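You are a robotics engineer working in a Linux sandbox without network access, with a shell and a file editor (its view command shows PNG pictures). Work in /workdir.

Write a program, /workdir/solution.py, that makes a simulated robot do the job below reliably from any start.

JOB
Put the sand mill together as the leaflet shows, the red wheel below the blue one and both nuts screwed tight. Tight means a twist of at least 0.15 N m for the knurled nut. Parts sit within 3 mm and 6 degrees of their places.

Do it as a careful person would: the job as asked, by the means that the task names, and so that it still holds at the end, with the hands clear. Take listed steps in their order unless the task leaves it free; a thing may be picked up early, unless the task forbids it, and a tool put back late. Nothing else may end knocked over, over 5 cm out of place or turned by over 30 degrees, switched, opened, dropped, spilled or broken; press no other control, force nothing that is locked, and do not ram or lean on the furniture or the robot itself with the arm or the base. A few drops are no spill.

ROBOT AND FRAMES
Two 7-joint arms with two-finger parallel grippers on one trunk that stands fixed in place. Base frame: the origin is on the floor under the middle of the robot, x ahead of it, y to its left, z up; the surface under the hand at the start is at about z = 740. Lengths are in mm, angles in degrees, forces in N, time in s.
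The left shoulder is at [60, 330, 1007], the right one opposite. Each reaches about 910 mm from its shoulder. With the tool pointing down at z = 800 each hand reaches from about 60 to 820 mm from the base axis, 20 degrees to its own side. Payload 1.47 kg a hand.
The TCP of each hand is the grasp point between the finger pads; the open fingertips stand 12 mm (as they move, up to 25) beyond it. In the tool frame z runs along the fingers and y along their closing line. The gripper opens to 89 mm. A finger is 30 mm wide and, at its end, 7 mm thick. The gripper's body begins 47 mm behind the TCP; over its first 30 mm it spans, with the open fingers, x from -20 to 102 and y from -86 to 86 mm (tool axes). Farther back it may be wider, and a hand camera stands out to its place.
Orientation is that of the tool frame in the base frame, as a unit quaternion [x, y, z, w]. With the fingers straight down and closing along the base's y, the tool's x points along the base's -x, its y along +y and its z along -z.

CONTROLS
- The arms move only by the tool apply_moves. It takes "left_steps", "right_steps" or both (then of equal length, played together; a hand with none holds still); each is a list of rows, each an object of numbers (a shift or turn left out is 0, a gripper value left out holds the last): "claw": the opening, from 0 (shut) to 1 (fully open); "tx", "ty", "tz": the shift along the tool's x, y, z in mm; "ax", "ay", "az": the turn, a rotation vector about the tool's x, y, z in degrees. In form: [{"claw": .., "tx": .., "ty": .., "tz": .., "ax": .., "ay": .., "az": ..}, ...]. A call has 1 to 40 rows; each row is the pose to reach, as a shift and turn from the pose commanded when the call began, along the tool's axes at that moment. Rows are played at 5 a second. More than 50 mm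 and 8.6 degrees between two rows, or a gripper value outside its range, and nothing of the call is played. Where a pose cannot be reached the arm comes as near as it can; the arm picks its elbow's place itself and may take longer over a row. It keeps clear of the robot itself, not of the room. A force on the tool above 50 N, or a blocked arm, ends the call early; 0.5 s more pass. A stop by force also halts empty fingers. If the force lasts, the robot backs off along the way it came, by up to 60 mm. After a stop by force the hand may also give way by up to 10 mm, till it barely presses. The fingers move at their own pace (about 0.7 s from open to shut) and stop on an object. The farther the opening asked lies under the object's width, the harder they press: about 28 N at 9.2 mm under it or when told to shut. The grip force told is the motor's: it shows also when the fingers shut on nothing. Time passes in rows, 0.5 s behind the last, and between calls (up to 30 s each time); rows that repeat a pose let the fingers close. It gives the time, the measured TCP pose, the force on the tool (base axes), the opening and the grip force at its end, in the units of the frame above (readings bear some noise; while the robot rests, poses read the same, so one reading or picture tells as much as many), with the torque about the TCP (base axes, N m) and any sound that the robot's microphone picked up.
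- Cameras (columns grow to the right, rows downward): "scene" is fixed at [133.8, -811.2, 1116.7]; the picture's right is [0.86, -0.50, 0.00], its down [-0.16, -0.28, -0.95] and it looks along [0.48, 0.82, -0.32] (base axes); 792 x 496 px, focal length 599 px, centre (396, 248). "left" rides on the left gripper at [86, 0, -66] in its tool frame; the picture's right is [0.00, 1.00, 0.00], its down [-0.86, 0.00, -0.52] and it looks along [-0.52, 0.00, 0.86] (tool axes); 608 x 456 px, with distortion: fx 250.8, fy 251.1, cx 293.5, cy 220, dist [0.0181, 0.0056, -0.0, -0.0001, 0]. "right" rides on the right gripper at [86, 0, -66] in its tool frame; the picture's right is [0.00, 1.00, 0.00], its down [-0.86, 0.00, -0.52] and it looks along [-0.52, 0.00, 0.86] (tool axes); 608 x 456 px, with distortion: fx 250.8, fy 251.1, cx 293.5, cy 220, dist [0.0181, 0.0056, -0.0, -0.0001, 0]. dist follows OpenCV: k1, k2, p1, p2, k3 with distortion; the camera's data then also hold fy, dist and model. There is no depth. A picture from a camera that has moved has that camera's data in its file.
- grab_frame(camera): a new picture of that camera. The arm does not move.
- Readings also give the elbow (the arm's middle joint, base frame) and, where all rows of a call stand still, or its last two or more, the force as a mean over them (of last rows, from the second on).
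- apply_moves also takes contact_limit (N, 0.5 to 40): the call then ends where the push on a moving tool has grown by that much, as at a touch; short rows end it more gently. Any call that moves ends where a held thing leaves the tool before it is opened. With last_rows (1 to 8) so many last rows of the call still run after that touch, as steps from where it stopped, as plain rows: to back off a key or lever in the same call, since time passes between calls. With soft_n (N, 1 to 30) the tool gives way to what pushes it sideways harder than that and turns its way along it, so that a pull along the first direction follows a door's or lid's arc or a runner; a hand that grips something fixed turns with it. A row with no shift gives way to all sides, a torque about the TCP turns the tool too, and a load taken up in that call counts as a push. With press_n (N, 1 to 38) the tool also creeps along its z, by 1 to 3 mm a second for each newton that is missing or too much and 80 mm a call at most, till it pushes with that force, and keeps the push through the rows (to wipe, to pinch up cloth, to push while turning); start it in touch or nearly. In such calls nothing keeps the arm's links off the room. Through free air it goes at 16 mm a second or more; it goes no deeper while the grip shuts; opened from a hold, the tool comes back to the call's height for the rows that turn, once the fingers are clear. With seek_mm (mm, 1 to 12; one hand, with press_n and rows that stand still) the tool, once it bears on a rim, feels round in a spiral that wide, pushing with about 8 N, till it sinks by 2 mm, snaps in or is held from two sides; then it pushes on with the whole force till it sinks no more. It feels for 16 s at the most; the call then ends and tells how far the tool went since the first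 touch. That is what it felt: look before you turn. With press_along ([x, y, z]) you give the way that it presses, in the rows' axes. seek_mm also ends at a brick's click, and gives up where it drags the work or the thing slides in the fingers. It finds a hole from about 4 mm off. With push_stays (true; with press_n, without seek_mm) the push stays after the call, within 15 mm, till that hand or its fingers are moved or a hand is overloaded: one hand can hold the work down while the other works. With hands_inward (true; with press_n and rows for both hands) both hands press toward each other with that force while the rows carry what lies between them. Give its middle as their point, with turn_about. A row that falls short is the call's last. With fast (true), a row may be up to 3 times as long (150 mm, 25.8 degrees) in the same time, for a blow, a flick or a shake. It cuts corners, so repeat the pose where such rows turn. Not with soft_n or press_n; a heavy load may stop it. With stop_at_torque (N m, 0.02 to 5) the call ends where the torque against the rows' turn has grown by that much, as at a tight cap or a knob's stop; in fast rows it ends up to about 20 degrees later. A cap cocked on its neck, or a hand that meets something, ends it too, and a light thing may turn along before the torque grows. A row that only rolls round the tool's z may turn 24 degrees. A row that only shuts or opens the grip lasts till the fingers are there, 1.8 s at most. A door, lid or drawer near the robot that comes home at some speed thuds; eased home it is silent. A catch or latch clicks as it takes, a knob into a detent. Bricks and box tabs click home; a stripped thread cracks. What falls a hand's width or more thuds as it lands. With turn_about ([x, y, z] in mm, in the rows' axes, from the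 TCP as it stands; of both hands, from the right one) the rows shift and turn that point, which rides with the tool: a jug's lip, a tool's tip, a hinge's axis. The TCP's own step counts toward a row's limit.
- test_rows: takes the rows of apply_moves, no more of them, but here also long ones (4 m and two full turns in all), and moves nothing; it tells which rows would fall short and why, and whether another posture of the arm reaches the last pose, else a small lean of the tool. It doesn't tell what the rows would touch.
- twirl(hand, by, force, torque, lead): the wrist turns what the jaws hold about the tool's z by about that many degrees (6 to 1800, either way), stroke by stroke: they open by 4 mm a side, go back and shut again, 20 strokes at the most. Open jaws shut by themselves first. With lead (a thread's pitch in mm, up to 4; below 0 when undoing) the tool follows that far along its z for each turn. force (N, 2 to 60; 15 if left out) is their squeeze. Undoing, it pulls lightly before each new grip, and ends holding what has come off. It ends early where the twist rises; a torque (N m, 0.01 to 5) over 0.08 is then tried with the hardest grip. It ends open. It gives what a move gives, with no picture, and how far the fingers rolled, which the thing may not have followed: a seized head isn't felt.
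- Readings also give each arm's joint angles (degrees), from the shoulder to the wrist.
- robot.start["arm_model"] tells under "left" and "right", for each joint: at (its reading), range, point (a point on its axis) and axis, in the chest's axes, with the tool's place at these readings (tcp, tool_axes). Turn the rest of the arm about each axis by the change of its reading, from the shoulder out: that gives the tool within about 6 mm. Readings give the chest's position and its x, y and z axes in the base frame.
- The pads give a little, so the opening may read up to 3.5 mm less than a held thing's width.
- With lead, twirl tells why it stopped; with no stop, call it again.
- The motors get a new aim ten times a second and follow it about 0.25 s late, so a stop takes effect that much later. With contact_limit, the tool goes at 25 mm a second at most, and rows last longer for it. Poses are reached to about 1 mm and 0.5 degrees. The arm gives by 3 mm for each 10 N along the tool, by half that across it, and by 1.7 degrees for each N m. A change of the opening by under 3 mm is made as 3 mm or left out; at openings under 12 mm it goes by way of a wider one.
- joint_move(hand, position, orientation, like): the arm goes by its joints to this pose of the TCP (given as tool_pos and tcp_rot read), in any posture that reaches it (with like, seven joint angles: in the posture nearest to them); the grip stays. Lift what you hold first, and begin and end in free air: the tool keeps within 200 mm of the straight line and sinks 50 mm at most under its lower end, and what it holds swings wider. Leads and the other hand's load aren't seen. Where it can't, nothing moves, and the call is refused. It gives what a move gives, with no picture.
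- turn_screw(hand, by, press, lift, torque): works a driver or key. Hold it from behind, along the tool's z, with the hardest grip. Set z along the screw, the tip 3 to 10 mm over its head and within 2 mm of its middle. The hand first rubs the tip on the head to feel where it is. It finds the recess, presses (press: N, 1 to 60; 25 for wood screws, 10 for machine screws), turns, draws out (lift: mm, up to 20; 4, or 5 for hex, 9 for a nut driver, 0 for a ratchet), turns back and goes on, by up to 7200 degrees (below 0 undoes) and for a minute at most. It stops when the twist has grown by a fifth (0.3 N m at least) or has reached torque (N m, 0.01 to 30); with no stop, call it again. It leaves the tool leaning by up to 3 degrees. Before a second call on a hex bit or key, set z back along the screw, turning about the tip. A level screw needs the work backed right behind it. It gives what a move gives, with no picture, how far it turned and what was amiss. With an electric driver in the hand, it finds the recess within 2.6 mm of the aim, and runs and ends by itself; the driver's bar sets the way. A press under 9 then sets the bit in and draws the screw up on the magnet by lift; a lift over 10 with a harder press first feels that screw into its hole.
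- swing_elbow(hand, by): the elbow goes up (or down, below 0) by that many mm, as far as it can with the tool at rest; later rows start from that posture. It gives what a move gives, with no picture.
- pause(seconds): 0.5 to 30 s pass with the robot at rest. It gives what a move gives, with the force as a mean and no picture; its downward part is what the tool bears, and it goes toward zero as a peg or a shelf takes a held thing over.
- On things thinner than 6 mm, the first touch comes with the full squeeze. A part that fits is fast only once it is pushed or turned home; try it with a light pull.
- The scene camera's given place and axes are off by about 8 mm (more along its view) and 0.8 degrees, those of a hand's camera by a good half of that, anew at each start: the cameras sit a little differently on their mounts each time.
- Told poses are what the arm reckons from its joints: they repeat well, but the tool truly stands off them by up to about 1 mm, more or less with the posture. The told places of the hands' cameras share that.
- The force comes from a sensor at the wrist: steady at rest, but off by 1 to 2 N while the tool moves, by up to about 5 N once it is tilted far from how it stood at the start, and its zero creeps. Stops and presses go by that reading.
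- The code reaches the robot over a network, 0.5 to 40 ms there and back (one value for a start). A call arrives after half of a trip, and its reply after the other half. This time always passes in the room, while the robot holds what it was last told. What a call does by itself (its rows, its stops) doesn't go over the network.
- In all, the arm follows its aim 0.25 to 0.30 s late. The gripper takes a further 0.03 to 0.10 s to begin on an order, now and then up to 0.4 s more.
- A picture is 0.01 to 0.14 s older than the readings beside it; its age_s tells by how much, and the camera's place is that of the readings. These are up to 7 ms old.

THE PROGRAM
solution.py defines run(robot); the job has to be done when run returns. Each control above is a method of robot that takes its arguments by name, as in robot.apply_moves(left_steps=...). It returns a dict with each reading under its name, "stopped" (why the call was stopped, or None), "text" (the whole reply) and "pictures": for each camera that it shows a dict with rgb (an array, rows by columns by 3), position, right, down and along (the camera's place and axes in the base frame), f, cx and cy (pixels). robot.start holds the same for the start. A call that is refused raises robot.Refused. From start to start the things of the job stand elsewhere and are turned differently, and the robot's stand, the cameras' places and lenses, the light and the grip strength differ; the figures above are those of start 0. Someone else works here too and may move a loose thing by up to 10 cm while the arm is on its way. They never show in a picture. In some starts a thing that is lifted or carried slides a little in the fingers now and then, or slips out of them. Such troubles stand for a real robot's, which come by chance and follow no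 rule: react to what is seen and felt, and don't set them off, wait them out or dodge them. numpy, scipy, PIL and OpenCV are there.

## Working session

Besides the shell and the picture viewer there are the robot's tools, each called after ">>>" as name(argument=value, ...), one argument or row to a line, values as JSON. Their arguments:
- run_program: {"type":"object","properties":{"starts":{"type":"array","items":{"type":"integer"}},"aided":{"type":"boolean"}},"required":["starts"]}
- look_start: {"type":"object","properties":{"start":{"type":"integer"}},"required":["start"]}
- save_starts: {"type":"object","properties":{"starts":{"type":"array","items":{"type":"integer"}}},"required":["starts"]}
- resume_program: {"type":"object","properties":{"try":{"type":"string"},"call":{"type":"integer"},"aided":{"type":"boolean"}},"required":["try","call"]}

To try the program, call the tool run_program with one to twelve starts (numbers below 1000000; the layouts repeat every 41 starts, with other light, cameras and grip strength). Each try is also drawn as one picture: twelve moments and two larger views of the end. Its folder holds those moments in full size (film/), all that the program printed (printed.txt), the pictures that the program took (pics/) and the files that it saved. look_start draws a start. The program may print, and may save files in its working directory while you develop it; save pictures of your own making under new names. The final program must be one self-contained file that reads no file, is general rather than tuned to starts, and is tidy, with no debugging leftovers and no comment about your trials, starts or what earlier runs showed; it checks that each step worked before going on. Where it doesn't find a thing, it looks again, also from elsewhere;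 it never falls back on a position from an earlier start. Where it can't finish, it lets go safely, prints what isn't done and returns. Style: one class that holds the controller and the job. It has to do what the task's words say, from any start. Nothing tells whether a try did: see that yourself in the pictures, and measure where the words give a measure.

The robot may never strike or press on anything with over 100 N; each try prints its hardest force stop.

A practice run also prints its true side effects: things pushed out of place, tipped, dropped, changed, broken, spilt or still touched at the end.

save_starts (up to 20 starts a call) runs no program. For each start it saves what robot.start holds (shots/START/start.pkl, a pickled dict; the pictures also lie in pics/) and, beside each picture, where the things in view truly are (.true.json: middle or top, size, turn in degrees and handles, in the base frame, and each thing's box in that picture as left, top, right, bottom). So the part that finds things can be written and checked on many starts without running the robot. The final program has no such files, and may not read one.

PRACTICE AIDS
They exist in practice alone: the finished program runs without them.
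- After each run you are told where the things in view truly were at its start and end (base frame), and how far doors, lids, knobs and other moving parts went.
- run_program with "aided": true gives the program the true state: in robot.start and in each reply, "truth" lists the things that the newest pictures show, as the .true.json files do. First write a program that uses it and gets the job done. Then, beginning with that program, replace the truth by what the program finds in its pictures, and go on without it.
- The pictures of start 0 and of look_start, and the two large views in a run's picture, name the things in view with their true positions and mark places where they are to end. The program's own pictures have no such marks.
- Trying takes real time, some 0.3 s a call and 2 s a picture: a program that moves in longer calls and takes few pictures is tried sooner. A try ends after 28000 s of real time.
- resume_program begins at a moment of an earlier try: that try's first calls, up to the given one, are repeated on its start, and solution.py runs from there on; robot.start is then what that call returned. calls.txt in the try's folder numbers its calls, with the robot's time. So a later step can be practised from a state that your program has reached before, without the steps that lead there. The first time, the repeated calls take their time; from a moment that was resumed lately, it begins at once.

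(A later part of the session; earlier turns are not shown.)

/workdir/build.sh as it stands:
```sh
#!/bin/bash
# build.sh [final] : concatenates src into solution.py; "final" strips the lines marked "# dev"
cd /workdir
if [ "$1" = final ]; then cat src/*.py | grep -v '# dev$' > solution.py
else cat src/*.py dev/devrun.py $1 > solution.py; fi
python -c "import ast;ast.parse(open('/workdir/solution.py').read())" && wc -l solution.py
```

```bash
cd /workdir && sed -n 1,420p src/50_job.py
```

```text
# ---------------------------------------------------------------- the controller and the job

PARKED = (300, 500, 1090, -50)  # x, y, z and yaw of the left hand; the right hand's are mirrored
WAITING = (470, 380, 1130, -50)  # over the table, for a hand that holds a part
SURVEYS = (  # from where a hand looks over the table: at first, and if that isn't enough
    ((400, 400, 1070, -20), (540, 400, 1070, -70), (620, 220, 1070, -40), (590, 110, 1070, 20), (420, 130, 1070, 0)),
    ((340, 470, 1100, 70), (560, 500, 1060, 120), (630, 300, 1070, 180), (560, 30, 1070, 110), (350, 60, 1090, 150)))
SUPPORTS = (TABLE, TABLE + 18)  # the heights at which loose parts mostly rest
LEAD_IN = 5.0  # how far a nut sinks over its stud before the thread takes
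PITCH = 1.0
TWISTS = (0.08, 0.24)  # N m, for a snug and then a tight nut; in one go the whole mill might turn along
OFFSETS = np.pad(np.r_[[(0, 0)], circle(1.8, count=5)], ((0, 0), (0, 1)))  # where a part is tried, round about its seat
PATIENCE = 10  # so many setbacks are borne for each part


def require(condition, trouble):
    if not condition:
        raise RuntimeError(trouble)


class SandMill:
    def __init__(self, robot):
        self.robot = robot
        self.state = dict(robot.start)
        self.kit = make_kit()
        self.arms = {hand: make_arm(robot.start, hand) for hand in HANDS}
        self.aim = {hand: self.tool(hand) for hand in HANDS}
        self.fix = {hand: np.zeros(6) for hand in HANDS}
        self.fixtures = [(shape(block((200, -900, TABLE), (1200, 900, 1010))), EYE)]  # until the table has been seen
        self.ground = None
        self.poses = {}
        self.seated = []
        self.held = None
        self.setbacks = 0

    def kind(self, name):
        return self.kit[name.split()[0]]

    def seat(self, name):
        return self.poses["base"] @ STEPS[name][0]

    def obstacles(self, *left_out):
        return self.fixtures + [(self.kind(name).form, T) for name, T in self.poses.items() if name not in left_out]

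    def missing(self):
        return [name for name in STEPS if name not in self.seated]

    def fast(self, name):
        """Whether a part can't have left its seat: it is screwed tight, or bears a part that is still in its own."""
        bears = any(name in STEPS[other][1] for other in self.seated)
        return name in self.seated and (self.kind(name).screwed or bears)

    def holds(self, hand):
        return bool(self.held) and self.held.hand == hand

    def free_hands(self):
        return [hand for hand in HANDS if not self.holds(hand)]

    def set_mill(self, T):
        self.poses["base"] = pose((*T[:2, 3], self.poses["base"][2, 3]), (0, 0, yaw_of(T)))
        self.poses.update({name: self.seat(name) for name in self.seated})

    # ------------------------------------------------------------ moving

    def call(self, control, **arguments):
        self.state.update(getattr(self.robot, control)(**arguments))
        log_call(self, control, arguments)  # dev
        held = self.held
        if held and self.opening(held.hand) < held.hold.width - 8:
            self.held, self.poses[held.name] = None, held.origin
            raise RuntimeError(f"the {held.name} has slipped out of the fingers")
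        return self.state["stopped"]

    def tool(self, hand):
        turn = Rotation.from_quat(self.state[hand + "_tcp_rot"]).as_rotvec(degrees=True)
        return pose(self.state[hand + "_tool_pos"], turn)

    def opening(self, hand):
        return float(np.clip(round(self.state[hand + "_grip_width"]), 0, FULLY_OPEN))

    def spot(self, hand, x, y, z, yaw):
        side = self.arms[hand].side
        return pose((x, side * y, z), (0, 0, side * yaw)) @ DOWN

    def play(self, hand, poses, opening=None, **options):
        """Leads a hand through the poses, one a row. Returns why it was stopped, if it was."""
        steps = inv(self.aim[hand]) @ np.array(poses)
        rows = [dict(zip(("tx", "ty", "tz", "ax", "ay", "az"), values))
                for values in np.c_[steps[:, :3, 3], turn_of(steps)].tolist()]
        if opening is not None:
            rows[0]["claw"] = float(np.clip(opening / FULLY_OPEN, 0, 1))
        stopped = self.call("apply_moves", **{hand + "_steps": rows}, **options)
        self.aim[hand] = poses[-1]
        log_miss(self, hand)  # dev
        if stopped or "press_n" in options or norm((self.tool(hand) - self.aim[hand])[:3, 3]) > 1.3:
            self.aim[hand] = self.tool(hand)
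        snap(self)  # dev
        return stopped

    def move(self, hand, goal, reach=12.0, **options):
        return self.play(hand, line(self.aim[hand], goal, reach), **options)

    def ease(self, hand, goal):
        """Like move, but slowly, on a way on which the hand and what it holds should touch nothing."""
        start = self.aim[hand]
        if self.move(hand, goal, 3, contact_limit=6):
            self.move(hand, start)
            raise RuntimeError(f"something is in the way of the {hand} hand")

    def press(self, hand, poses, force):
        """Leads a hand through the poses while it presses straight down."""
        self.play(hand, poses, press_n=force, press_along=(-self.aim[hand][2, :3]).tolist())

    def jaws(self, hand, opening):
        self.play(hand, [self.aim[hand]] * 2, opening)

    def swing(self, hand, goal, halvings=2):
        """Goes by the joints to a pose, into the posture that the plans are made for; if refused, in halves."""
        q = inverse(self.arms[hand], goal[None])[0][0]
        try:
            stopped = self.call("joint_move", hand=hand, position=goal[:3, 3].tolist(),
                                orientation=Rotation.from_matrix(goal[:3, :3]).as_quat().tolist(), like=q.tolist())
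        except self.robot.Refused:
            log("REFUSED", p6(goal), q, __import__("sys").exc_info()[1])  # dev
            require(halvings, f"the {hand} arm can't get there")
            for stop in (forward(self.arms[hand], (q + self.state[hand + "_joint angles"])[None] / 2)[0][0], goal):
                self.swing(hand, stop, halvings - 1)
            return
        self.aim[hand] = self.tool(hand) if stopped else goal
        log_miss(self, hand)  # dev
        require(not stopped, stopped)

    def go(self, hand, goal):
        """Takes a hand, with what it holds, round all things to a pose."""
        balls = gripper(self.opening(hand))
        if self.holds(hand):
            cloud = put(inv(self.held.hold.tool), self.kind(self.held.name).form.cloud)
            balls = np.vstack([balls, np.c_[cloud, np.ones(len(cloud))]])
        arm, q = self.arms[hand], self.state[hand + "_joint angles"]
        routes = (route(arm, self.aim[hand], q, goal, balls, self.obstacles(), *care)
                  for care in ((20, 0), (9, 0), (9, 60), (3, 0), (3, 100)))
        stops = next(filter(None, routes), None)
        require(stops, f"the {hand} hand has no free way")
        for stop in stops:
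            self.swing(hand, stop)

    def park(self, hand):
        spot = self.spot(hand, *WAITING if self.holds(hand) else PARKED)
        if norm((self.aim[hand] - spot)[:3, 3]) > 10:
            self.go(hand, spot)

    def travel(self, hand, goal):
        """Like go, once the other hand has made way."""
        self.park(HANDS[hand == HANDS[0]])
        self.go(hand, goal)

    def wake(self):
        for hand in HANDS:
            self.move(hand, shifted(self.aim[hand], UP * max(1100 - self.aim[hand][2, 3], 0)), 30, opening=FULLY_OPEN)
            self.park(hand)

    # ------------------------------------------------------------ looking

    def look(self, hand):
        picture = self.robot.grab_frame(camera=hand)["pictures"][hand]
        view = make_view(picture, hand, self.tool(hand)[:3, 3], self.opening(hand), self.fix[hand])
        log_view(self, picture, view)  # dev
        return view

    def survey(self, stops):
        """Pictures of the whole table."""
        views = []
        for hand in self.free_hands():
            for stop in stops:
                self.travel(hand, self.spot(hand, *stop))
                views.append(self.look(hand))
        return views

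    def study(self, hand, point, away, leans=(0, -20, 20)):
        """Pictures of a point from up to three sides, with the tool so far away."""
        arm, poses = self.arms[hand], aimed(point, away, leans)
        q, strain = inverse(arm, poses)
        usable = (strain < 0.6) & (room(arm, q, gripper(self.opening(hand)), self.obstacles()).min(1) > 20)
        poses, rolls, views = poses[usable], q[usable, 6], []
        chosen = {np.abs(rolls - roll).argmin() for roll in (-120, 0, 120) if len(poses)}
        for k in sorted(chosen, key=lambda k: -arm.side * rolls[k]):
            self.travel(hand, poses[k])
            views.append(self.look(hand))
        return views

    def adjust(self, hand, views, guesses, stages):
        """Finds how a hand's camera sits on its mount. Returns the best of several guesses at the things in view."""
        views = [view for view in views if view.hand == hand]
        self.fix[hand], poses = best(calibrate(guess, views, self.fix[hand], stages) for guess in guesses)[0]
        for view in views:
            set_camera(view, self.fix[hand])
        log("adjust", hand, self.fix[hand], [p6(T) for T in poses[:1]])  # dev
        return poses

    def find_scene(self, views):
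        """Finds the base, the sides in their rack and the leaflet, and sets the cameras right. Tells if it did."""
        base, rack = self.kit["base"], self.kit["rack"]
        for hand in HANDS:
            self.adjust(hand, views, [[]], (20,) + COARSE + FINE)
        B, sure = search(base, views, [], TABLE)
        log("found base", sure)  # dev
        if sure < 0.15:
            return False
        for hand in HANDS:
            B, = self.adjust(hand, views, [[(base, B @ turn)] for turn in spun((0, 90, 180, 270))], COARSE + FINE)
        R, sure = search(rack, views, [(base.form, B)], TABLE)
        log("found rack", sure)  # dev
        if sure < 0.25:
            return False
        for hand in HANDS:
            B, R = self.adjust(hand, views, [[(base, B), (rack, R)]], FINE)
        fixtures = [(form, R) for form in make_fixtures()]
        leaflet = find_leaflet(views, fixtures + [(base.form, B), (rack.form, R)])
        if leaflet:
            self.fixtures = fixtures + [leaflet]
            self.poses = {"base": B, "side 1": R @ RACK_SLOTS[0], "side 2": R @ RACK_SLOTS[1]}
        return bool(leaflet)

    def lost(self):
        return [name for name in SOUGHT if name not in self.poses and not (self.held and self.held.name == name)]

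    def find_parts(self, views):
        """Seeks the lost parts, and from near by those that don't show plainly. Tells if all are then known."""
        doubtful = {}
        for name in self.lost():
            T, sure = best(search(self.kind(name), views, self.obstacles(), support) for support in SUPPORTS)
            log("found", name, T is not None and p6(T), sure)  # dev
            if sure > 0.65:
                self.poses[name] = T
            else:
                doubtful[name] = (T, sure)
        for name, found in doubtful.items():
            kind, others = self.kind(name), self.obstacles()
            T, sure = best([found, search(kind, views, others, None)])
            log("rough", name, T is not None and p6(T), sure)  # dev
            if sure > 0.1:
                self.poses[name] = T
                point = middle_of(kind, T)
                close = views + [view for hand in self.free_hands() for view in self.study(hand, point, 120)]
                T, sure = best([judge(kind, T, close, others)]
                               + [search(kind, close, others, support) for support in SUPPORTS + (None,)])
                log("close", name, T is not None and p6(T), sure)  # dev
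                del self.poses[name]
            if sure > 0.25:
                self.poses[name] = T
        return not self.lost()

    def explore(self):
        views = []
        for stops in SURVEYS:
            views += self.survey(stops)
            if (self.poses or self.find_scene(views)) and self.find_parts(views):
                break
        require(self.poses, "the base, the sides or the leaflet can't be made out")
        covered = np.vstack([put(T, form.cloud)[:, :2] for form, T in self.obstacles()])
        self.ground = cv2.convexHull(covered.astype(np.float32))
        for hand in HANDS[::-1]:
            views += self.study(hand, self.poses["base"][:3, 3], 105)
            self.poses["base"], = self.adjust(hand, views, [[(self.kit["base"], self.poses["base"])]], FINE)
        require(self.sight_mill(views[-3:]), "the base doesn't show plainly")

    def sight_mill(self, views, hiding=(), bare=False):
        """Sets the mill's pose by what the views show of it, or of its bare base. Tells if it is near where it was."""
        start, names = self.poses["base"], ["base"] + ([] if bare else self.seated)
        pairs = [(name, view, self.obstacles(name) + list(hiding)) for name in names for view in views]

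        def sights(x):
            moved = start @ pose(x[:3], x[3:]) @ inv(start)
            return [(self.kind(name), moved @ self.poses[name], view, view.pose, others)
                    for name, view, others in pairs]

        x, share = fit(sights, (5, 5, 0.3, 0.05, 0.05, 3), FINE)
        if share < 0.8:
            x, share = best([(x, share), fit(sights, (15, 15, 0.3, 0.05, 0.05, 10), COARSE + FINE)])
        log("  mill", x, share)  # dev
        if share > 0.5:
            self.set_mill(start @ pose(x[:3], x[3:]))
        return share > 0.5

    def sight_seat(self, name, view, hiding):
        """The pose of a part's seat, going by the parts that bear it."""
        require(self.sight_mill([view], hiding), "the mill isn't where it was")
        seat, shifts = self.seat(name), []
        for bearer in STEPS[name][1]:
            others = self.obstacles(bearer) + hiding
            T, share = refine(self.kind(bearer), self.poses[bearer], [view], others, SEATED, FINE)
            log("  bearer", bearer, (T @ inv(self.poses[bearer]) @ seat - seat)[:3, 3], share)  # dev
            if share > 0.6:
                shifts.append((T @ inv(self.poses[bearer]) @ seat - seat)[:3, 3])
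        return shifted(seat, np.mean(shifts or [0], 0))

    def sight_grip(self, view):
        """Sets the hold to how the part sits between the pads in a view. Returns the part's shape and pose."""
        kind, hold = self.kind(self.held.name), self.held.hold
        sags = np.outer(range(0, 41, 4), view.tool[:3, :3] @ (view.tool[2, :3] * (-1, 0, -1)))
        T = follow(kind, view.tool @ inv(hold.tool), [view], [], GRIPPED, SLID, view.tool, sags)[0]
        log("  grip", p6(inv(view.tool) @ T @ hold.tool))  # dev
        hold.tool = inv(T) @ view.tool
        return kind.form, T

    def sight_seated(self, name, views, leeway=1):
        """Tells whether a part shows in its seat; if not, its pose is set to where it seems to be."""
        kind, seat = self.kind(name), self.seat(name)
        T, share = follow(kind, seat, views, self.obstacles(name), COCKED, LOOSE)
        shift = norm(middle_of(kind, T) - middle_of(kind, seat))
        turn = angle_between(T[:3, 2], seat[:3, 2]) if kind.round else norm(turn_of(T @ inv(seat)))
        log("  placed", name, middle_of(kind, T) - middle_of(kind, seat), turn, share)  # dev
        sits = share > 0.5 and shift < 3 * leeway and turn < 4 * leeway
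        self.poses[name] = seat if sits else T
        return sits

    def confirm(self, name, hand):
        """Makes sure that the part just put in sits in its seat: at a glance, or else from several sides."""
        views = [self.look(hand)]
        if not (self.sight_mill(views) and self.sight_seated(name, views)):
            views = self.study(hand, middle_of(self.kind(name), self.seat(name)), 110)
            require(self.sight_mill(views), "the mill isn't where it was")
            require(self.sight_seated(name, views), f"the {name} doesn't sit right")

    def find_mill(self, views):
        """Finds the mill anew, wherever it stands."""
        base, before = self.kit["base"], self.poses["base"]
        B, _ = search(base, views, self.fixtures, TABLE)
        if B is not None:
            near = showing(base, B, views, self.fixtures)
            self.set_mill(best(refine(base, B @ turn, near, [], FLAT) for turn in spun((0, 90, 180, 270)))[0])
            if self.sight_mill(near, bare=True):
                return True
        self.set_mill(before)
        return False

    def recheck(self, name, views):
        """Forgets where a part is if the views show that it has gone."""
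        kind, others, seated = self.kind(name), self.obstacles(name), name in self.seated
        near = showing(kind, self.poses[name], views, others, least=0.5 if seated else 0.15)
        T, share = refine(kind, self.poses[name], near, others, SEATED if seated else NEAR, FINE)
        log("review", name, len(near), share, sureness(kind, T, share, near, others))  # dev
        if near and (share < 0.3 if seated else share < 0.6 or sureness(kind, T, share, near, others) < 0.2):
            del self.poses[name]
            self.seated = [other for other in self.seated if other != name]
        elif not seated:
            self.poses[name] = T

    def review(self):
        """Looks over the table again, till the mill and all loose parts are found."""
        views = []
        for stops in SURVEYS:
            views += self.survey(stops)
            near = showing(self.kit["base"], self.poses["base"], views, self.fixtures)
            if self.sight_mill(near) or self.sight_mill(near, bare=True) or self.find_mill(views):
                for name in reversed(STEPS):
                    if name in self.poses and not self.fast(name):
                        self.recheck(name, views)
                if self.find_parts(views):
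                    return

    # ------------------------------------------------------------ handling

    def way_for(self, name, aside):
        """The next leg of a part's way to its seat or, given shapes `aside`, to a place away from them; or None."""
        kind, others = self.kind(name), self.obstacles(name)
        start = self.aim[self.held.hand] @ inv(self.held.hold.tool) if self.held else self.poses[name]
        seat, leg = self.seat(name) if aside is None else None, None
        for rests in ([], kind.rests[:1], kind.rests)[seat is None:]:
            if leg is None or leg.effort > 16:
                stops = table_stops(kind, rests, self.ground, others + (aside or []))
                leg = plan(self.arms, kind, start, seat, stops, others, self.held, min(self.setbacks, 3))
        leg and log("plan", name, leg.hand, leg.effort, p6(leg.start @ leg.hold.tool), p6(leg.end @ leg.hold.tool), leg.seated)  # dev
        return leg

    def shove(self, name):
        """Draws a part toward free space, under the tips of shut fingers."""
        points, others = put(self.poses[name], self.kind(name).form.cloud), self.obstacles(name)
        shift, top = escape(points, others, self.ground), points[:, 2].max()
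        poses = aimed((*points.mean(0)[:2], top), fingertip(0), (0, -20, 20, -40, 40))
        poses = shifted(poses, 13 * np.sign(poses[:, 2, :1].round(2)) * poses[:, :3, 0])  # their lower corner touches
        cost = np.array([sum(toil(self.arms[hand], shifted(poses, by), 0, others) for by in (0, shift, 40 * UP))
                         for hand in HANDS]) + (angle_between(poses[:, :3, 2], -UP) / 35) ** 2
        require(np.isfinite(cost.min()), f"no hand gets at the {name}")
        side, k = divmod(cost.argmin(), len(poses))
        hand = HANDS[side]
        log("shove", name, hand, shift, p6(poses[k]))  # dev
        self.jaws(hand, 0)
        self.travel(hand, raised(poses[k], 40))
        self.move(hand, raised(poses[k], -min(top - TABLE - 6, 25)), 2, contact_limit=3)
        self.press(hand, line(self.aim[hand], shifted(self.aim[hand], shift), 3), 3)
        self.move(hand, raised(self.aim[hand], 40))
        self.jaws(hand, FULLY_OPEN)
        del self.poses[name]

    def grasp(self, name, leg):
        """Shuts a hand on a part. Tells if it did; it doesn't if the part shows too far from where the leg begins."""
        hand, hold = leg.hand, leg.hold
        self.jaws(hand, hold.open)
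        self.travel(hand, leg.start @ hold.tool @ standoff(hold, False))
        view = self.look(hand)
        T, share = follow(self.kind(name), leg.start, [view], self.obstacles(name), NEAR, NEAR)
        log("  sight", p6(T)[:3] - p6(leg.start)[:3], turn_of(T @ inv(leg.start)), share)  # dev
        require(share > 0.55, f"the {name} isn't where it was")
        self.poses[name] = T = right_way_up(T, view) if self.kind(name).screwed else T
        if norm((T - leg.start)[:3, 3]) > 6:
            return False
        self.move(hand, T @ hold.tool @ standoff(hold, False))
        self.ease(hand, T @ hold.tool)
        self.jaws(hand, hold.width - 11)
        if abs(self.state[hand + "_grip_width"] - hold.width) > 3:
            self.let_go(hand, hold)
            raise RuntimeError(f"the {name} isn't between the pads")
        return True

    def let_go(self, hand, hold):
        self.jaws(hand, hold.open)
        goal = self.aim[hand] @ standoff(hold, True)
        for _ in range(2):
            if norm((goal - self.aim[hand])[:3, 3]) > 2:
```

```bash
cd /workdir && sed -n 420,661p src/50_job.py
```

```text
            if norm((goal - self.aim[hand])[:3, 3]) > 2:
                self.move(hand, goal)

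    def take(self, name, leg):
        """Grasps and lifts a part. One that stays behind in the fingers is let go where it was."""
        hand, entry = leg.hand, self.kind(name).entry
        if self.grasp(name, leg):
            origin = self.poses.pop(name)
            self.held = Record(name=name, hand=hand, hold=variant(leg.hold), origin=origin, setbacks=0)
            stopped = self.move(hand, raised(self.aim[hand], entry + LIFT))
            require(not stopped, stopped)
            rise = (self.sight_grip(self.look(hand))[1] - origin)[2, 3]
            if rise < entry + 3:
                self.move(hand, raised(self.aim[hand], -rise), 2, contact_limit=4)
                self.release(origin)

    def release(self, T):
        """Lets go of the held part, which has the pose T."""
        held, self.held = self.held, None
        self.poses[held.name] = T
        self.let_go(held.hand, held.hold)

    def set_down(self, leg):
        hand, hold = leg.hand, self.held.hold
        self.travel(hand, raised(leg.end @ hold.tool, LIFT))
        self.sight_grip(self.look(hand))
        self.ease(hand, raised(leg.end @ hold.tool, 12))
        self.move(hand, raised(leg.end @ hold.tool, -4), 2, contact_limit=4)
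        self.release(leg.end)

    def abandon(self):
        """Lowers the held part onto whatever is under it, and lets go."""
        hand = self.held.hand
        self.move(hand, raised(self.aim[hand], TABLE - self.aim[hand][2, 3]), contact_limit=4)
        self.release(self.tool(hand) @ inv(self.held.hold.tool))

    def line_up(self, twin):
        """Brings the held part by sight to just over its seat. Returns the seat, or None if the part has slid."""
        name, hand, hold = self.held.name, self.held.hand, self.held.hold
        before = hold.tool
        for _ in range(4):
            view = self.look(hand)
            seat = self.sight_seat(name, view, [self.sight_grip(view)]) @ twin
            if apart(before, hold.tool) > 3:
                return None
            over = raised(seat @ hold.tool, self.kind(name).entry + 7)
            miss = (view.tool - over)[:3, 3]
            log("  off", -miss, turn_of(over @ inv(view.tool)))  # dev
            if norm(miss) < 2:
                return seat
            self.ease(hand, raised(over, max(miss[2], 0) * (norm(miss * LEVEL) > 5)))
        raise RuntimeError(f"the {name} can't be lined up with its seat")

    def short_of(self, goal):
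        """How far the held part stands above a pose. Unless that is next to nothing, a look tells if it has slid."""
        hand, hold = self.held.hand, self.held.hold
        if abs((self.tool(hand) - goal @ hold.tool)[2, 3]) > 1.5:
            self.sight_grip(self.look(hand))
        log("  short", (self.tool(hand) - goal @ hold.tool)[:3, 3])  # dev
        return (self.tool(hand) @ inv(hold.tool) - goal)[2, 3]

    def tip_in(self, seat):
        """Dips a corner of the held tub into the recess, draws it into the recess's own corner and rights the tub.

        Tells if the tub is then far enough in to be let go.
        """
        hand, over = self.held.hand, raised(seat, self.kit["tub"].entry + 2)
        dipped, drawn, righted = (tipped(over, *by) @ self.held.hold.tool for by in ((-4, 5), (5, 5), (5, 0)))
        way = [*line(dipped, drawn, 0.9), *line(drawn, righted, swing=0.6)]
        self.move(hand, dipped)
        self.press(hand, [dipped] * 6 + way + [righted] * 5, 4)
        return self.short_of(seat) < 2.2

    def lower(self, seat):
        """Lowers the held part into a seat, a nut till its thread takes. Tells if it is far enough in to be let go."""
        hand, kind = self.held.hand, self.kind(self.held.name)
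        goal = raised(seat, (kind.entry - LEAD_IN) * kind.screwed)
        home = goal @ self.held.hold.tool
        for height in (4, 2.5, 4, 2.5, 4, 2.5):
            offset = (self.aim[hand] - home - 0.7 * (self.tool(hand) - home))[:3, 3] * LEVEL
            self.ease(hand, shifted(seat @ self.held.hold.tool, offset + (kind.entry + height) * UP))
            log("  lag", (self.tool(hand) - home)[:2, 3])  # dev
            if norm((self.tool(hand) - home)[:2, 3]) < 0.35:
                break
        self.move(hand, raised(self.aim[hand], (home - self.aim[hand])[2, 3] - 4), 3, contact_limit=6)
        if self.short_of(goal) <= 2.2:
            return True
        self.press(hand, [shifted(self.aim[hand], step) for step in spiral(2.5)], 6)
        return self.short_of(goal) < (3.2 if kind.screwed else max(2.2, kind.entry - 5))

    def twirl(self, hand, way, **options):
        """Turns a nut on (way 1) or off (way -1) till that ends by itself. Returns why it did, and the turns made."""
        turns = 0
        for _ in range(5):
            stopped = self.call("twirl", hand=hand, by=1800 * way, lead=PITCH * way, **options)
            self.aim[hand] = self.tool(hand)
            turns += abs(self.state["fingers rolled"]) / 360
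            if stopped:
                break
        return stopped or "", turns

    def screw(self):
        """Screws the held nut tight. If it jams before it is down, or takes no thread, it is undone and held again."""
        hand, hold = self.held.hand, self.held.hold
        stops, turns = zip(*(self.twirl(hand, 1, force=15, torque=twist) for twist in TWISTS))
        log("  turns", turns, stops)  # dev
        if "torque asked for" in stops[-1] and sum(turns) * PITCH > 0.6 * (self.kit["nut"].entry - LEAD_IN):
            return True
        self.twirl(hand, -1, force=40)
        self.jaws(hand, hold.width - 11)
        return False

    def mount(self, leg):
        """Puts the held part into its seat."""
        name, hand, hold = self.held.name, self.held.hand, self.held.hold
        kind, twin = self.kind(name), inv(self.seat(name)) @ leg.end
        insert = self.tip_in if name == "tub" else self.lower
        self.travel(hand, raised(leg.end @ hold.tool, kind.entry + LIFT))
        for offset in OFFSETS:
            seat = self.line_up(twin)
            if seat is None:
                return
            over = self.aim[hand]
            if insert(shifted(seat, offset)) and (not kind.screwed or self.screw()):
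                self.release(seat)
                if not kind.screwed:
                    self.confirm(name, hand)
                self.seated.append(name)
                self.setbacks = 0
                return
            self.move(hand, raised(self.aim[hand], (over - self.aim[hand])[2, 3] + 4))
        raise RuntimeError(f"the {name} doesn't go home")

    def carry(self, name, aside=None):
        """Does the next step of a part's way to its seat or, given shapes `aside`, to a free place away from them."""
        require(self.held or name in self.poses, f"the {name} can't be found")
        leg = self.way_for(name, aside)
        if leg is None:
            if not self.held and apart(self.poses[name], self.seat(name)) > 10 and not self.way_for(name, []):
                self.shove(name)
            raise RuntimeError(f"no hand could bring the {name} to its place")
        if not self.held:
            self.take(name, leg)
        elif leg.seated:
            self.mount(leg)
        else:
            self.set_down(leg)

    def put_away(self):
        self.carry(self.held.name, [])

    def fetch_base(self):
        """Draws the base nearer if its seats are out of reach, clearing its way first. Tells if it had to."""
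        base, B = self.kit["base"], self.poses["base"]
        if strain_at(self.arms, self.kit, B[None])[0] < 1:
            return False
        loose = {name: (self.kind(name).form, T) for name, T in self.poses.items() if name != "base"}
        shift = workplace(self.arms, self.kit, B, self.ground, self.fixtures, loose.values())
        require(shift is not None, "there is no place for the base within reach")
        log("shift", shift)  # dev
        for name, thing in loose.items():
            if brushes(base, B, shift, [thing]):
                aside = [(base.form, shifted(B, share * shift)) for share in (0.5, 1)]
                self.carry(name, aside)
                if self.held:
                    self.carry(name, aside)
                return True
        leg = plan(self.arms, base, B, None, [shifted(B, shift)], self.obstacles("base"), None, min(self.setbacks, 3))
        require(leg, "no hand reaches the base")
        if self.grasp("base", leg):
            start = self.aim[leg.hand]
            self.move(leg.hand, shifted(start, shift + UP), 8, contact_limit=20)
            self.set_mill(shifted(self.poses["base"], (self.aim[leg.hand] - start)[:3, 3]))
            self.let_go(leg.hand, leg.hold)
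            require(self.sight_mill([self.look(leg.hand)]), "the base hasn't followed the hand")
        return True

    # ------------------------------------------------------------ the job

    def inspect(self):
        """Looks at the finished mill from several sides; a part that is plainly out of its seat counts as loose."""
        point = put(self.poses["base"], (0, 0, 130))
        hand = min(HANDS, key=lambda hand: norm(point - self.arms[hand].points[0]))
        views = self.study(hand, point, 170, (50, -50, 35, -35))
        require(self.sight_mill(views), "the mill isn't where it was")
        for name in reversed(STEPS):
            near = showing(self.kind(name), self.seat(name), views, self.obstacles(name), least=0.5)
            if near and not self.fast(name) and not self.sight_seated(name, near, leeway=2):
                self.seated.remove(name)
        require(not self.missing(), "a part has come out of its seat")

    def advance(self):
        """Does the next thing that is to be done. Tells whether there is more."""
        if not self.missing():
            self.inspect()
            return False
        if self.ground is None:
            self.wake()
            self.explore()
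        elif self.held and self.held.setbacks > 1:
            self.put_away()
        elif self.held:
            self.carry(self.held.name)
        elif self.seated or not self.fetch_base():
            self.carry(self.missing()[0])
        return True

    def recover(self):
        """Lets the arms come to rest after a setback, and looks at everything anew."""
        self.call("pause", seconds=0.5)
        self.aim = {hand: self.tool(hand) for hand in HANDS}
        if self.ground is not None:
            self.review()

    def attempt(self, *actions):
        """Does the actions in turn. Returns the last one's result, or None as soon as one meets with trouble."""
        try:
            return [action() for action in actions][-1]
        except (RuntimeError, self.robot.Refused) as trouble:
            print("Setback:", trouble)
            log("SETBACK", trouble)  # dev
            self.setbacks += 1
            if self.held:
                self.held.setbacks += 1

    def build(self):
        more = True
        for _ in range(12 * len(STEPS)):
            more = self.attempt(self.advance) if more else self.attempt(self.recover, self.advance)
            if more is False or self.setbacks >= PATIENCE:
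                break
        for action in (self.put_away, self.abandon):
            if self.held:
                self.attempt(action)
        for hand in HANDS:
            self.attempt(partial(self.park, hand))
        missing = self.missing()
        print("Not in place: " + ", ".join(missing) if missing else "The sand mill is built, and both nuts are tight.")


def run(robot):
    SandMill(robot).build()
```

```bash
cd /workdir && cat src/30_parts.py; cat dev/devrun.py; cat dev/x_see.py; cat dev/ev.py
```

```text
# ---------------------------------------------------------------- the kit

RACK_SLOTS = (rot_z(-90), pose((0, 70, 0)) @ rot_z(-90))

STEPS = {  # in the leaflet's order: each part's seat in the mill's frame, and the parts that bear it
    "tub": (pose((0, -10.5, -5)), ()),
    "side 1": (pose((-41.5, -0.5, 0)), ()),
    "side 2": (pose((41.5, -0.5, 0)), ()),
    "red wheel": (pose((0, -30, 62)) @ rot_y(90), ("side 1", "side 2")),
    "blue wheel": (pose((0, 13, 122)) @ rot_y(90), ("side 1", "side 2")),
    "bridge": (pose((0, 17.5, 165)), ("side 1", "side 2")),
    "nut 1": (pose((-41.5, 36.5, 175)), ("bridge",)),
    "nut 2": (pose((41.5, 36.5, 175)), ("bridge",)),
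    "funnel": (pose((0, 2.5, 161)), ("bridge",)),
    "sieve": (pose((0, 2.5, 214)), ("funnel",))}

SOUGHT = (  # the plainest first
    "red wheel", "blue wheel", "tub", "bridge", "funnel", "sieve", "side 1", "side 2", "nut 1", "nut 2")


def make_kind(colours, solids, rests=(EYE,), holds=(), twins=(EYE,), entry=0.0, period=360, ways=1,
              level=False, screwed=False):
    """A kind of part.

    It `rests` on the table in these ways, most often in the first; `holds` are grips on it; `twins` turn it into
    itself; it goes `entry` deep into its seat. Its outline repeats after `period`, and may be mistaken in so many
    `ways`. A `level` part always stands upright, and a `screwed` one is seated by turning the upright tool.
    """
    form = shape(*solids)
    rests = [shifted(rest, -put(rest, form.centre) * LEVEL - UP * put(rest, form.edges[:, :3])[:, 2].min())
             for rest in rests]
    holds = [variant(hold, depth=30 - put(inv(hold.tool), form.cloud)[:, 2].min()) for hold in holds]
    return Record(colours=colours, form=form, rests=rests, holds=holds, twins=np.array(twins), entry=entry,
                  period=period, ways=ways, level=level, screwed=screwed, round=solids[0].span is None)


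def pinches(at, width, leans, flips=(0,), cost=0.0, spare=9.0):
    """Grips across the y axis of the frame `at`, leaning about it, in which the pads reach down to its origin.

    The open jaws stand wider than the part by `spare`.
    """
    holds = []
    for lean in leans:
        inset = np.clip(lean * 8 / 30, -8, 8)
        rise = 7 * np.cos(np.radians(lean)) + (15 - abs(inset)) * abs(np.sin(np.radians(lean)))
        tool = at @ pose((0, 0, rise)) @ rot_y(lean) @ pose((-inset, 0, fingertip(width) - 7)) @ DOWN
        holds += [Record(tool=tool @ rot_z(flip), width=width, open=width + spare, cost=cost) for flip in flips]
    return holds


def side_solids(at=EYE):
    def slot(y, top, bottom):
        return [(y + 7.5, top), (y + 3.5, top - 8), (y + 3.5, bottom),
                (y - 3.5, bottom), (y - 3.5, top - 8), (y - 7.5, top)]

    def tenon(front, rear):
        return [(front, 0), (front, -13), (front + 2, -15), (rear - 2, -15), (rear, -13), (rear, 0)]

    outline = ([(-53.5, 0)] + tenon(-42, -26) + tenon(8, 44) + [(53.5, 0), (53.5, 165)] + slot(13.5, 165, 119)
               + [(-11.5, 165), (-11.5, 80)] + slot(-29.5, 80, 59) + [(-53.5, 80)])
    return [solid([outline], (-6, 6), at @ rot_z(90) @ rot_x(90), creases=(0, 1)),
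            turned((0, 165), (3, 165), (3, 185), (2, 186), (0, 186), at=at @ pose((0, 37, 0)))]


def make_kit():
    """The kinds of parts by name, and under "rack" both sides as they stand in it."""
    def height(z):
        return pose((0, 0, z))

    def under(z):
        return height(z) @ rot_y(180)

    recess = oblong(55.4, 55.4, at=(0, -10.5))
    slots = [oblong(12.2, length, at=(x, y)) for x in (-41.5, 41.5) for y, length in ((25.5, 36.2), (-34.5, 16.2))]
    holes = [circle(3.4, (-41.5, 19), 16), circle(3.4, (41.5, 19), 16), circle(9.2, (0, -15))]
    half_wheel = [(0, 52), (3, 52), (3, 34.5), (4.4, 34.5), (8, 31), (8, 16), (27.8, 16), (27.8, 13.5), (26, 13.5)]
    painted, any_yaw, both = ("teal", "wood", "yellow", "orange"), spun(range(0, 360, 15)), (0, 180)
    slight, steep, any_lean = (0, -10, 10, -20, 20, -32, 32), (-45, 45, -60, 60), (0, -20, 20, -45, 45, 60)
    kit = {
        "base": make_kind(
            ("wood",), [solid([oblong(150, 155, 12.5), recess] + slots, (-22, 0), creases=(1,)),
                        block((-52, -50, -22), (52, 50, -16)), block((-29, -40, -22), (29, 19, -5))],
            (EYE,), pinches(pose((0, 25.5, -9)) @ rot_z(90), 70.8, slight, both, spare=5.2),
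            period=90, ways=4, level=True),
        "rack": make_kind(painted, side_solids(RACK_SLOTS[0]) + side_solids(RACK_SLOTS[1]), ways=3, level=True),
        "side": make_kind(
            painted, side_solids(), (rot_y(90), rot_y(-90), EYE, rot_x(-90)),
            pinches(pose((0, 21, 124)), 65, slight, both)
            + pinches(pose((0, 8, 134)) @ rot_z(90), 12, (-45,), both, 3.0)
            + [hold for face in (-1, 1) for hold in pinches(pose((-5 * face, 21, 135)) @ rot_y(90 * face), 65,
                                                            (-30 * face, -45 * face), both)], entry=15, ways=2),
        "tub": make_kind(
            ("green",), [solid([oblong(54, 54, 5.5), oblong(49, 49, 3)], (1.2, 29.4), creases=(1,), rounded=True),
                         solid([oblong(49.5, 49.5, 3)], (1.2, 2.5)), block((-20, -20, 0), (20, 20, 2))],
            (EYE, rot_y(90), rot_y(180)), pinches(height(10), 54, slight + steep) + pinches(under(20), 54, any_lean),
            spun(range(0, 360, 90)), entry=5),
        "bridge": make_kind(
            ("orange",), [solid([oblong(110, 58, 7.3)] + holes, (0, 10), creases=(0, 1))], (EYE,),
            pinches(height(-3), 58, slight, both) + pinches(height(1.8), 58, slight, both, 1.0), entry=21, ways=2),
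        "nut": make_kind(
            ("black",), [turned((0, 0), (7.2, 0), (7.2, 3), (12.4, 3), (12.4, 13), (0, 13))],
            (EYE, rot_y(90), rot_y(180)), pinches(height(2), 25.5, slight + steep) + pinches(under(11), 25.5, any_lean)
            + [hold for end in (height(2), under(11)) for hold in pinches(end @ pose((4.5, 0, 0)), 25.5, (66,))],
            any_yaw, entry=11, screwed=True),
        "funnel": make_kind(
            ("yellow",), [turned((0, 0), (7.1, 0), (8.6, 2), (8.6, 14), (13.8, 14), (13.8, 18), (10.6, 18), (27.4, 48),
                                 (27.4, 62), (24.6, 62), (24.6, 49), (0, 14))],
            (EYE, rot_y(69), rot_y(88), rot_y(180)),
            pinches(height(44), 55, slight + steep) + pinches(under(60), 55, any_lean), any_yaw, entry=14),
        "sieve": make_kind(
            ("purple",), [turned((0, 0), (22.8, 0), (24.4, 9), (29, 9), (29, 21), (26, 21), (21, 3), (0, 3))],
            (EYE, rot_y(82), rot_y(180)), pinches(height(10), 58, slight) + pinches(under(19), 58, any_lean),
            any_yaw, entry=9)}
    rolls = spun(range(0, 360, 5))
    for colour, entry in (("red", 21), ("blue", 46)):
        kit[colour] = make_kind(
            (colour,), [turned(*half_wheel, *[(r, -z) for r, z in half_wheel[::-1]])], (rot_y(90), rot_y(55.4)),
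            pinches(frame((10.5, 0, 0), [(0, 1, 0), (0, 0, 1), (1, 0, 0)]), 32, (0,))
            + [hold for lean in (30, 50, 70, 90) for hold in pinches(rot_y(lean) @ height(-12), 55.6, (0,), both, 4.0)],
            np.r_[rolls, rolls @ rot_x(180)], entry=entry, period=180, ways=3)
        edges = kit[colour].form.edges
        edges[np.abs(edges[:, 2]) < 13.4, 12] *= 0.25  # between the discs, the outline depends on how the paddles stand
    paint = np.array([(0, y, z) for y in (-46, -20, -4, 24, 47) for z in (32, 58, 85, 112, 142) if y > -10 or z < 60])
    kit["side"].form.core = paint
    kit["rack"].form.core = np.vstack([put(slot, paint) for slot in RACK_SLOTS])
    kit["rack"].rests = [pose((0, -35, 22))]
    return kit


def make_fixtures():
    """The rack, the wheels' cradle and the bridge's stand, in the frame of the rack."""
    return [shape(block((-74, -38, -22), (85, 110, -16)), block((-62, -22, -22), (58, 92, -0.5))),
            shape(block((-260, -16, -22), (-100, 104, -16)),
                  block((-250, 0, -22), (-110, 8, 23)), block((-250, 82, -22), (-110, 90, 23))),
            shape(block((-112, -570, -22), (-32, -345, -16)), block((-94, -557, -22), (-50, -513, 0)),
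                  block((-107, -440, -22), (-37, -430, -4.5)), block((-107, -370, -22), (-37, -360, -4.5)))]



# ================= dev helpers
import pickle as _pickle, time as _time, traceback as _tb
np.set_printoptions(precision=2, suppress=True, linewidth=220)
import copy as _copy
def _cp(h): return h and dict(name=h.name, hand=h.hand, tool=h.hold.tool.copy(), width=h.hold.width)
_LOG = []
_PICS = []
def log(*a):
    _LOG.append(" ".join(str(round(x, 2)) if isinstance(x, float) else str(x) for x in a))
def p6(T):
    return np.r_[T[:3, 3], turn_of(T)]
def log_call(s, control, a):
    s.ncall = getattr(s, "ncall", 0) + 1
    h = a.get("hand") or ("right" if "right_steps" in a else "left")
    st = s.state
    opts = {k: v for k, v in a.items() if k not in ("left_steps", "right_steps", "hand", "position", "orientation", "like")}
    log(f"  #{s.ncall} {st['time_s']}s cpu{_time.process_time():.0f} {control} {h[0]} n{len(a.get(h + '_steps', ()))} {opts or ''} pos{st[h + '_tool_pos']} q{np.round(st[h + '_joint angles']).astype(int).tolist()}",
        f"F{st[h + '_ft_force']} M{st[h + '_ft_torque']} w{st[h + '_grip_width']}/{st[h + '_finger_force']}", st["stopped"] or "")
    extra = [l for l in st["text"].split("\n") if not l.startswith(("left_", "right_", "time_s", "chest", "left joints allow", "right joints allow"))]
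    if extra: log("     TEXT", extra)
_SNAP = {}
def snap(s):
    _SNAP[s.ncall] = _copy.deepcopy(dict(poses=s.poses, seated=s.seated, held=s.held, fix=s.fix, aim=s.aim, ground=s.ground, state={k: v for k, v in s.state.items() if k != "pictures"}))
def restore(s, run, call):
    d = _pickle.load(open(f"/workdir/runs/{run}/dev.pkl", "rb"))
    vars(s).update(d["snap"][call]); s.fixtures = d["fixtures"]; s.ncall = call
def log_miss(s, h):
    snap(s)
    D = s.tool(h) @ inv(s.aim[h])
    _LOG[-1] += f" miss{(s.tool(h) - s.aim[h])[:3, 3]}{turn_of(D)}"
def log_view(s, picture, view):
    s.ncall = getattr(s, "ncall", 0) + 1
    snap(s); view.n = len(_PICS); view.call = s.ncall
    meta = {k: v for k, v in picture.items() if k != "rgb"}
    _PICS.append(dict(meta=meta, hand=view.hand, opening=view.opening, fix=s.fix[view.hand], call=s.ncall, aim=s.aim[view.hand].copy(), tool=s.tool(view.hand),
                      poses=dict(s.poses), seated=list(s.seated), held=_cp(s.held)))
    log(f"  #{s.ncall} look {view.hand} v{view.n} view-aim", (view.tool - s.aim[view.hand])[:3, 3], turn_of(view.tool @ inv(s.aim[view.hand])))
def dev_main(mill):
    mill.build()
RESUME = None
def run(robot):
    if RESUME:
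        robot.start.update({k: v for k, v in _pickle.load(open(f"/workdir/runs/{RESUME[0]}/dev.pkl", "rb"))["start"].items() if k not in robot.start})
    mill = SandMill(robot)
    if RESUME: restore(mill, *RESUME)
    try:
        dev_main(mill)
    except BaseException:
        log(_tb.format_exc()); print(_tb.format_exc()[-600:])
    finally:
        open("log.txt", "w").write("\n".join(_LOG) + "\n")
        _pickle.dump(dict(pics=_PICS, start={k: v for k, v in robot.start.items() if k != "pictures"}, fix=mill.fix,
                          poses=mill.poses, snap=_SNAP, fixtures=mill.fixtures), open("dev.pkl", "wb"))
        print("t", mill.state["time_s"], "cpu", round(_time.process_time()), "pics", len(_PICS))
def run(robot):
    s = robot.pause(seconds=0.5)
    hand = min(("left", "right"), key=lambda h: s[h + "_tool_pos"][2])

    def show(r):
        print(r["time_s"], r[hand + "_tool_pos"], r[hand + "_tcp_rot"], r[hand + "_ft_force"], r[hand + "_ft_torque"], r[hand + "_grip_width"], r["stopped"], r.get("fingers rolled"), r.get("strokes"))
        t = robot.grab_frame(camera=hand).get("truth")
        items = t if isinstance(t, list) else t.get("things", t)
        print("    ", [(it["name"][-6:], it["centre"], it["yaw"], it["tilt"]) for it in items if it["name"][-3:] in ("nut", "dge", "ase")])

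    show(s)
    for k in range(3):
        r = robot.twirl(hand=hand, by=100, lead=1.0, force=15, torque=0.08)
        show(r)
"""ev.py runprefix : slides, slips, sounds"""
import sys,glob,re
for d in sorted(glob.glob(f'/workdir/runs/{sys.argv[1]}_*'),key=lambda p:int(p.split('start')[-1])):
    out=[];name='';call=''
    for l in open(d+'/log.txt'):
        m=re.match(r'plan (\S+ ?\S*?) (left|right)',l)
        if m: name=m[1]
        m=re.match(r'\s*(#\d+) ([\d.]+)s',l)
        if m:
            call=m[1]; f=re.search(r' w([\d.]+)/([\d.]+)',l)
            if f and 1.5<float(f[2])<17 : out.append(f'{call} {name} weak {f[1]}/{f[2]}')
        if l.startswith('  grip'):
            v=[float(x) for x in re.findall(r'-?\d+\.?\d*',l)]
            if max(map(abs,v[:6]))>1.5: out.append(f'{call} {name} grip {[round(x,1) for x in v]}')
        if 'heard' in l: out.append(f"{call} {name} {re.search(r'heard[^]]*',l)[0]}")
        if 'left the' in l or 'slipped' in l: out.append(f'{call} {name} {l.strip()[-90:]}')
    print(d.split('/')[-1],len(out)); [print('   ',o) for o in out[:int(sys.argv[2]) if len(sys.argv)>2 else 7]]
```

```bash
cd /workdir && ./build.sh && cat runs/053_start183/printed.txt | head; cat runs/053_start184/printed.txt | head -20; ls runs/053_start183; sed -n 240,262p runs/053_start183/calls.txt | cut -c1-300
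```

```text
1899 solution.py
Setback: the red wheel has slipped out of the fingers
Setback: the nut 2 has slipped out of the fingers
Setback: the nut 2 isn't where it was
Setback: the nut 2 isn't where it was
Setback: the nut 2 isn't where it was
Setback: the nut 2 isn't where it was
Setback: the nut 2 isn't where it was
Setback: the nut 2 isn't where it was
Setback: the nut 2 isn't where it was
Setback: the nut 2 isn't where it was
Setback: the nut 2 has slipped out of the fingers
Setback: stopped (left hand): the held thing left the tool; the commanded pose is now the measured one
Setback: the tub can't be found
Setback: the tub can't be found
Setback: the tub can't be found
Setback: the tub can't be found
Setback: the tub can't be found
Setback: the tub can't be found
Setback: the tub can't be found
Setback: the tub can't be found
Not in place: tub, red wheel, blue wheel, nut 2, funnel, sieve
calls.txt
film
film.png
pics
printed.txt
solution.py
240 581.0 s apply_moves
241 582.1 s apply_moves
242 583.5 s apply_moves
243 583.5 s grab_frame
244 587.0 s joint_move
245 589.3 s joint_move
246 589.3 s grab_frame
247 591.7 s apply_moves
248 591.7 s grab_frame
249 593.1 s apply_moves
250 594.8 s apply_moves
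251 594.8 s grab_frame
252 603.3 s apply_moves
253 603.3 s grab_frame
254 621.2 s twirl
255 622.3 s pause
256 624.8 s joint_move
257 626.0 s joint_move
258 628.0 s joint_move
259 628.0 s grab_frame
260 629.8 s joint_move
261 629.8 s grab_frame
262 632.4 s joint_move
```

>>> run_program(
  starts=[183,184],
)

```text
start 183: the program ran to its end; ended at 836 s after 300 calls; force stops 0; side effects: none; picture: runs/056_start183/film.png
truly, at the start (base frame, mm): mill base middle [566.0, 60.0, 751.0], turned 111.0 degrees; catch tub middle [649.0, -183.0, 755.0], turned 149.0 degrees; mill side middle [592.0, 265.0, 847.0], turned -90.0 degrees; mill side middle [592.0, 195.0, 847.0], turned -90.0 degrees; paddle wheel middle [571.0, 364.0, 768.0], turned -56.0 degrees; paddle wheel middle [358.0, 73.0, 768.0], turned -15.0 degrees; mill bridge middle [517.0, -217.0, 763.0], turned -92.0 degrees; mill funnel middle [376.0, -125.0, 771.0], turned 13.0 degrees; mill sieve middle [624.0, -280.0, 750.0], turned 118.0 degrees; knurled nut middle [353.0, -211.0, 746.0], turned -111.0 degrees; knurled nut middle [481.0, -127.0, 746.0], turned -109.0 degrees
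truly, at the end (base frame, mm): mill base middle [571.0, 59.0, 751.0], turned 111.0 degrees; catch tub middle [581.0, 63.0, 772.0], turned 111.0 degrees; mill side middle [557.0, 98.0, 848.0], turned 111.0 degrees; mill side middle [586.0, 21.0, 848.0], turned 111.0 degrees; paddle wheel middle [599.0, 71.0, 824.0], turned -69.0 degrees; paddle wheel middle [559.0, 55.0, 884.0], turned -69.0 degrees; mill bridge middle [555.0, 54.0, 932.0], turned 112.0 degrees; mill funnel middle [569.0, 59.0, 954.0], turned 42.0 degrees; mill sieve middle [569.0, 59.0, 986.0], turned 91.0 degrees; knurled nut middle [523.0, 85.0, 943.0], turned 147.0 degrees; knurled nut middle [552.0, 8.0, 943.0], turned 64.0 degrees
The sand mill is built, and both nuts are tight.
t 836.1 cpu 63 pics 77

start 184: the program ran to its end; ended at 1081 s after 438 calls; force stops 0; side effects: none; picture: runs/056_start184/film.png
truly, at the start (base frame, mm): mill base middle [583.0, 82.0, 751.0], turned 77.0 degrees; catch tub middle [698.0, -243.0, 755.0], turned 23.0 degrees; mill side middle [642.0, 365.0, 847.0], turned -90.0 degrees; mill side middle [642.0, 295.0, 847.0], turned -90.0 degrees; paddle wheel middle [387.0, 427.0, 768.0], turned 61.0 degrees; paddle wheel middle [569.0, 459.0, 768.0], turned 99.0 degrees; mill bridge middle [569.0, -100.0, 763.0], turned -92.0 degrees; mill funnel middle [421.0, 71.0, 771.0], turned 151.0 degrees; mill sieve middle [654.0, -114.0, 750.0], turned -88.0 degrees; knurled nut middle [563.0, 211.0, 746.0], turned 81.0 degrees; knurled nut middle [732.0, -24.0, 746.0], turned -89.0 degrees
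truly, at the end (base frame, mm): mill base middle [579.0, 80.0, 751.0], turned 76.0 degrees; catch tub middle [589.0, 77.0, 772.0], turned -103.0 degrees; mill side middle [590.0, 120.0, 847.0], turned 76.0 degrees; mill side middle [570.0, 39.0, 847.0], turned 77.0 degrees; paddle wheel middle [609.0, 71.0, 824.0], turned -103.0 degrees; paddle wheel middle [566.0, 81.0, 884.0], turned 77.0 degrees; mill bridge middle [563.0, 84.0, 932.0], turned 76.0 degrees; mill funnel middle [421.0, 71.0, 771.0], turned 151.0 degrees; mill sieve middle [654.0, -114.0, 750.0], turned -88.0 degrees; knurled nut middle [535.0, 47.0, 943.0], turned 100.0 degrees; knurled nut middle [1062.0, -517.0, 753.0], turned 67.0 degrees
Setback: the nut 2 has slipped out of the fingers
Setback: no hand gets at the nut 2
Setback: no hand gets at the nut 2
Setback: no hand gets at the nut 2
Setback: no hand gets at the nut 2
Setback: no hand gets at the nut 2
Setback: no hand gets at the nut 2
Setback: no hand gets at the nut 2
Setback: no hand gets at the nut 2
Setback: no hand gets at the nut 2
Not in place: nut 2, funnel, sieve
t 1081.2 cpu 250 pics 153
```

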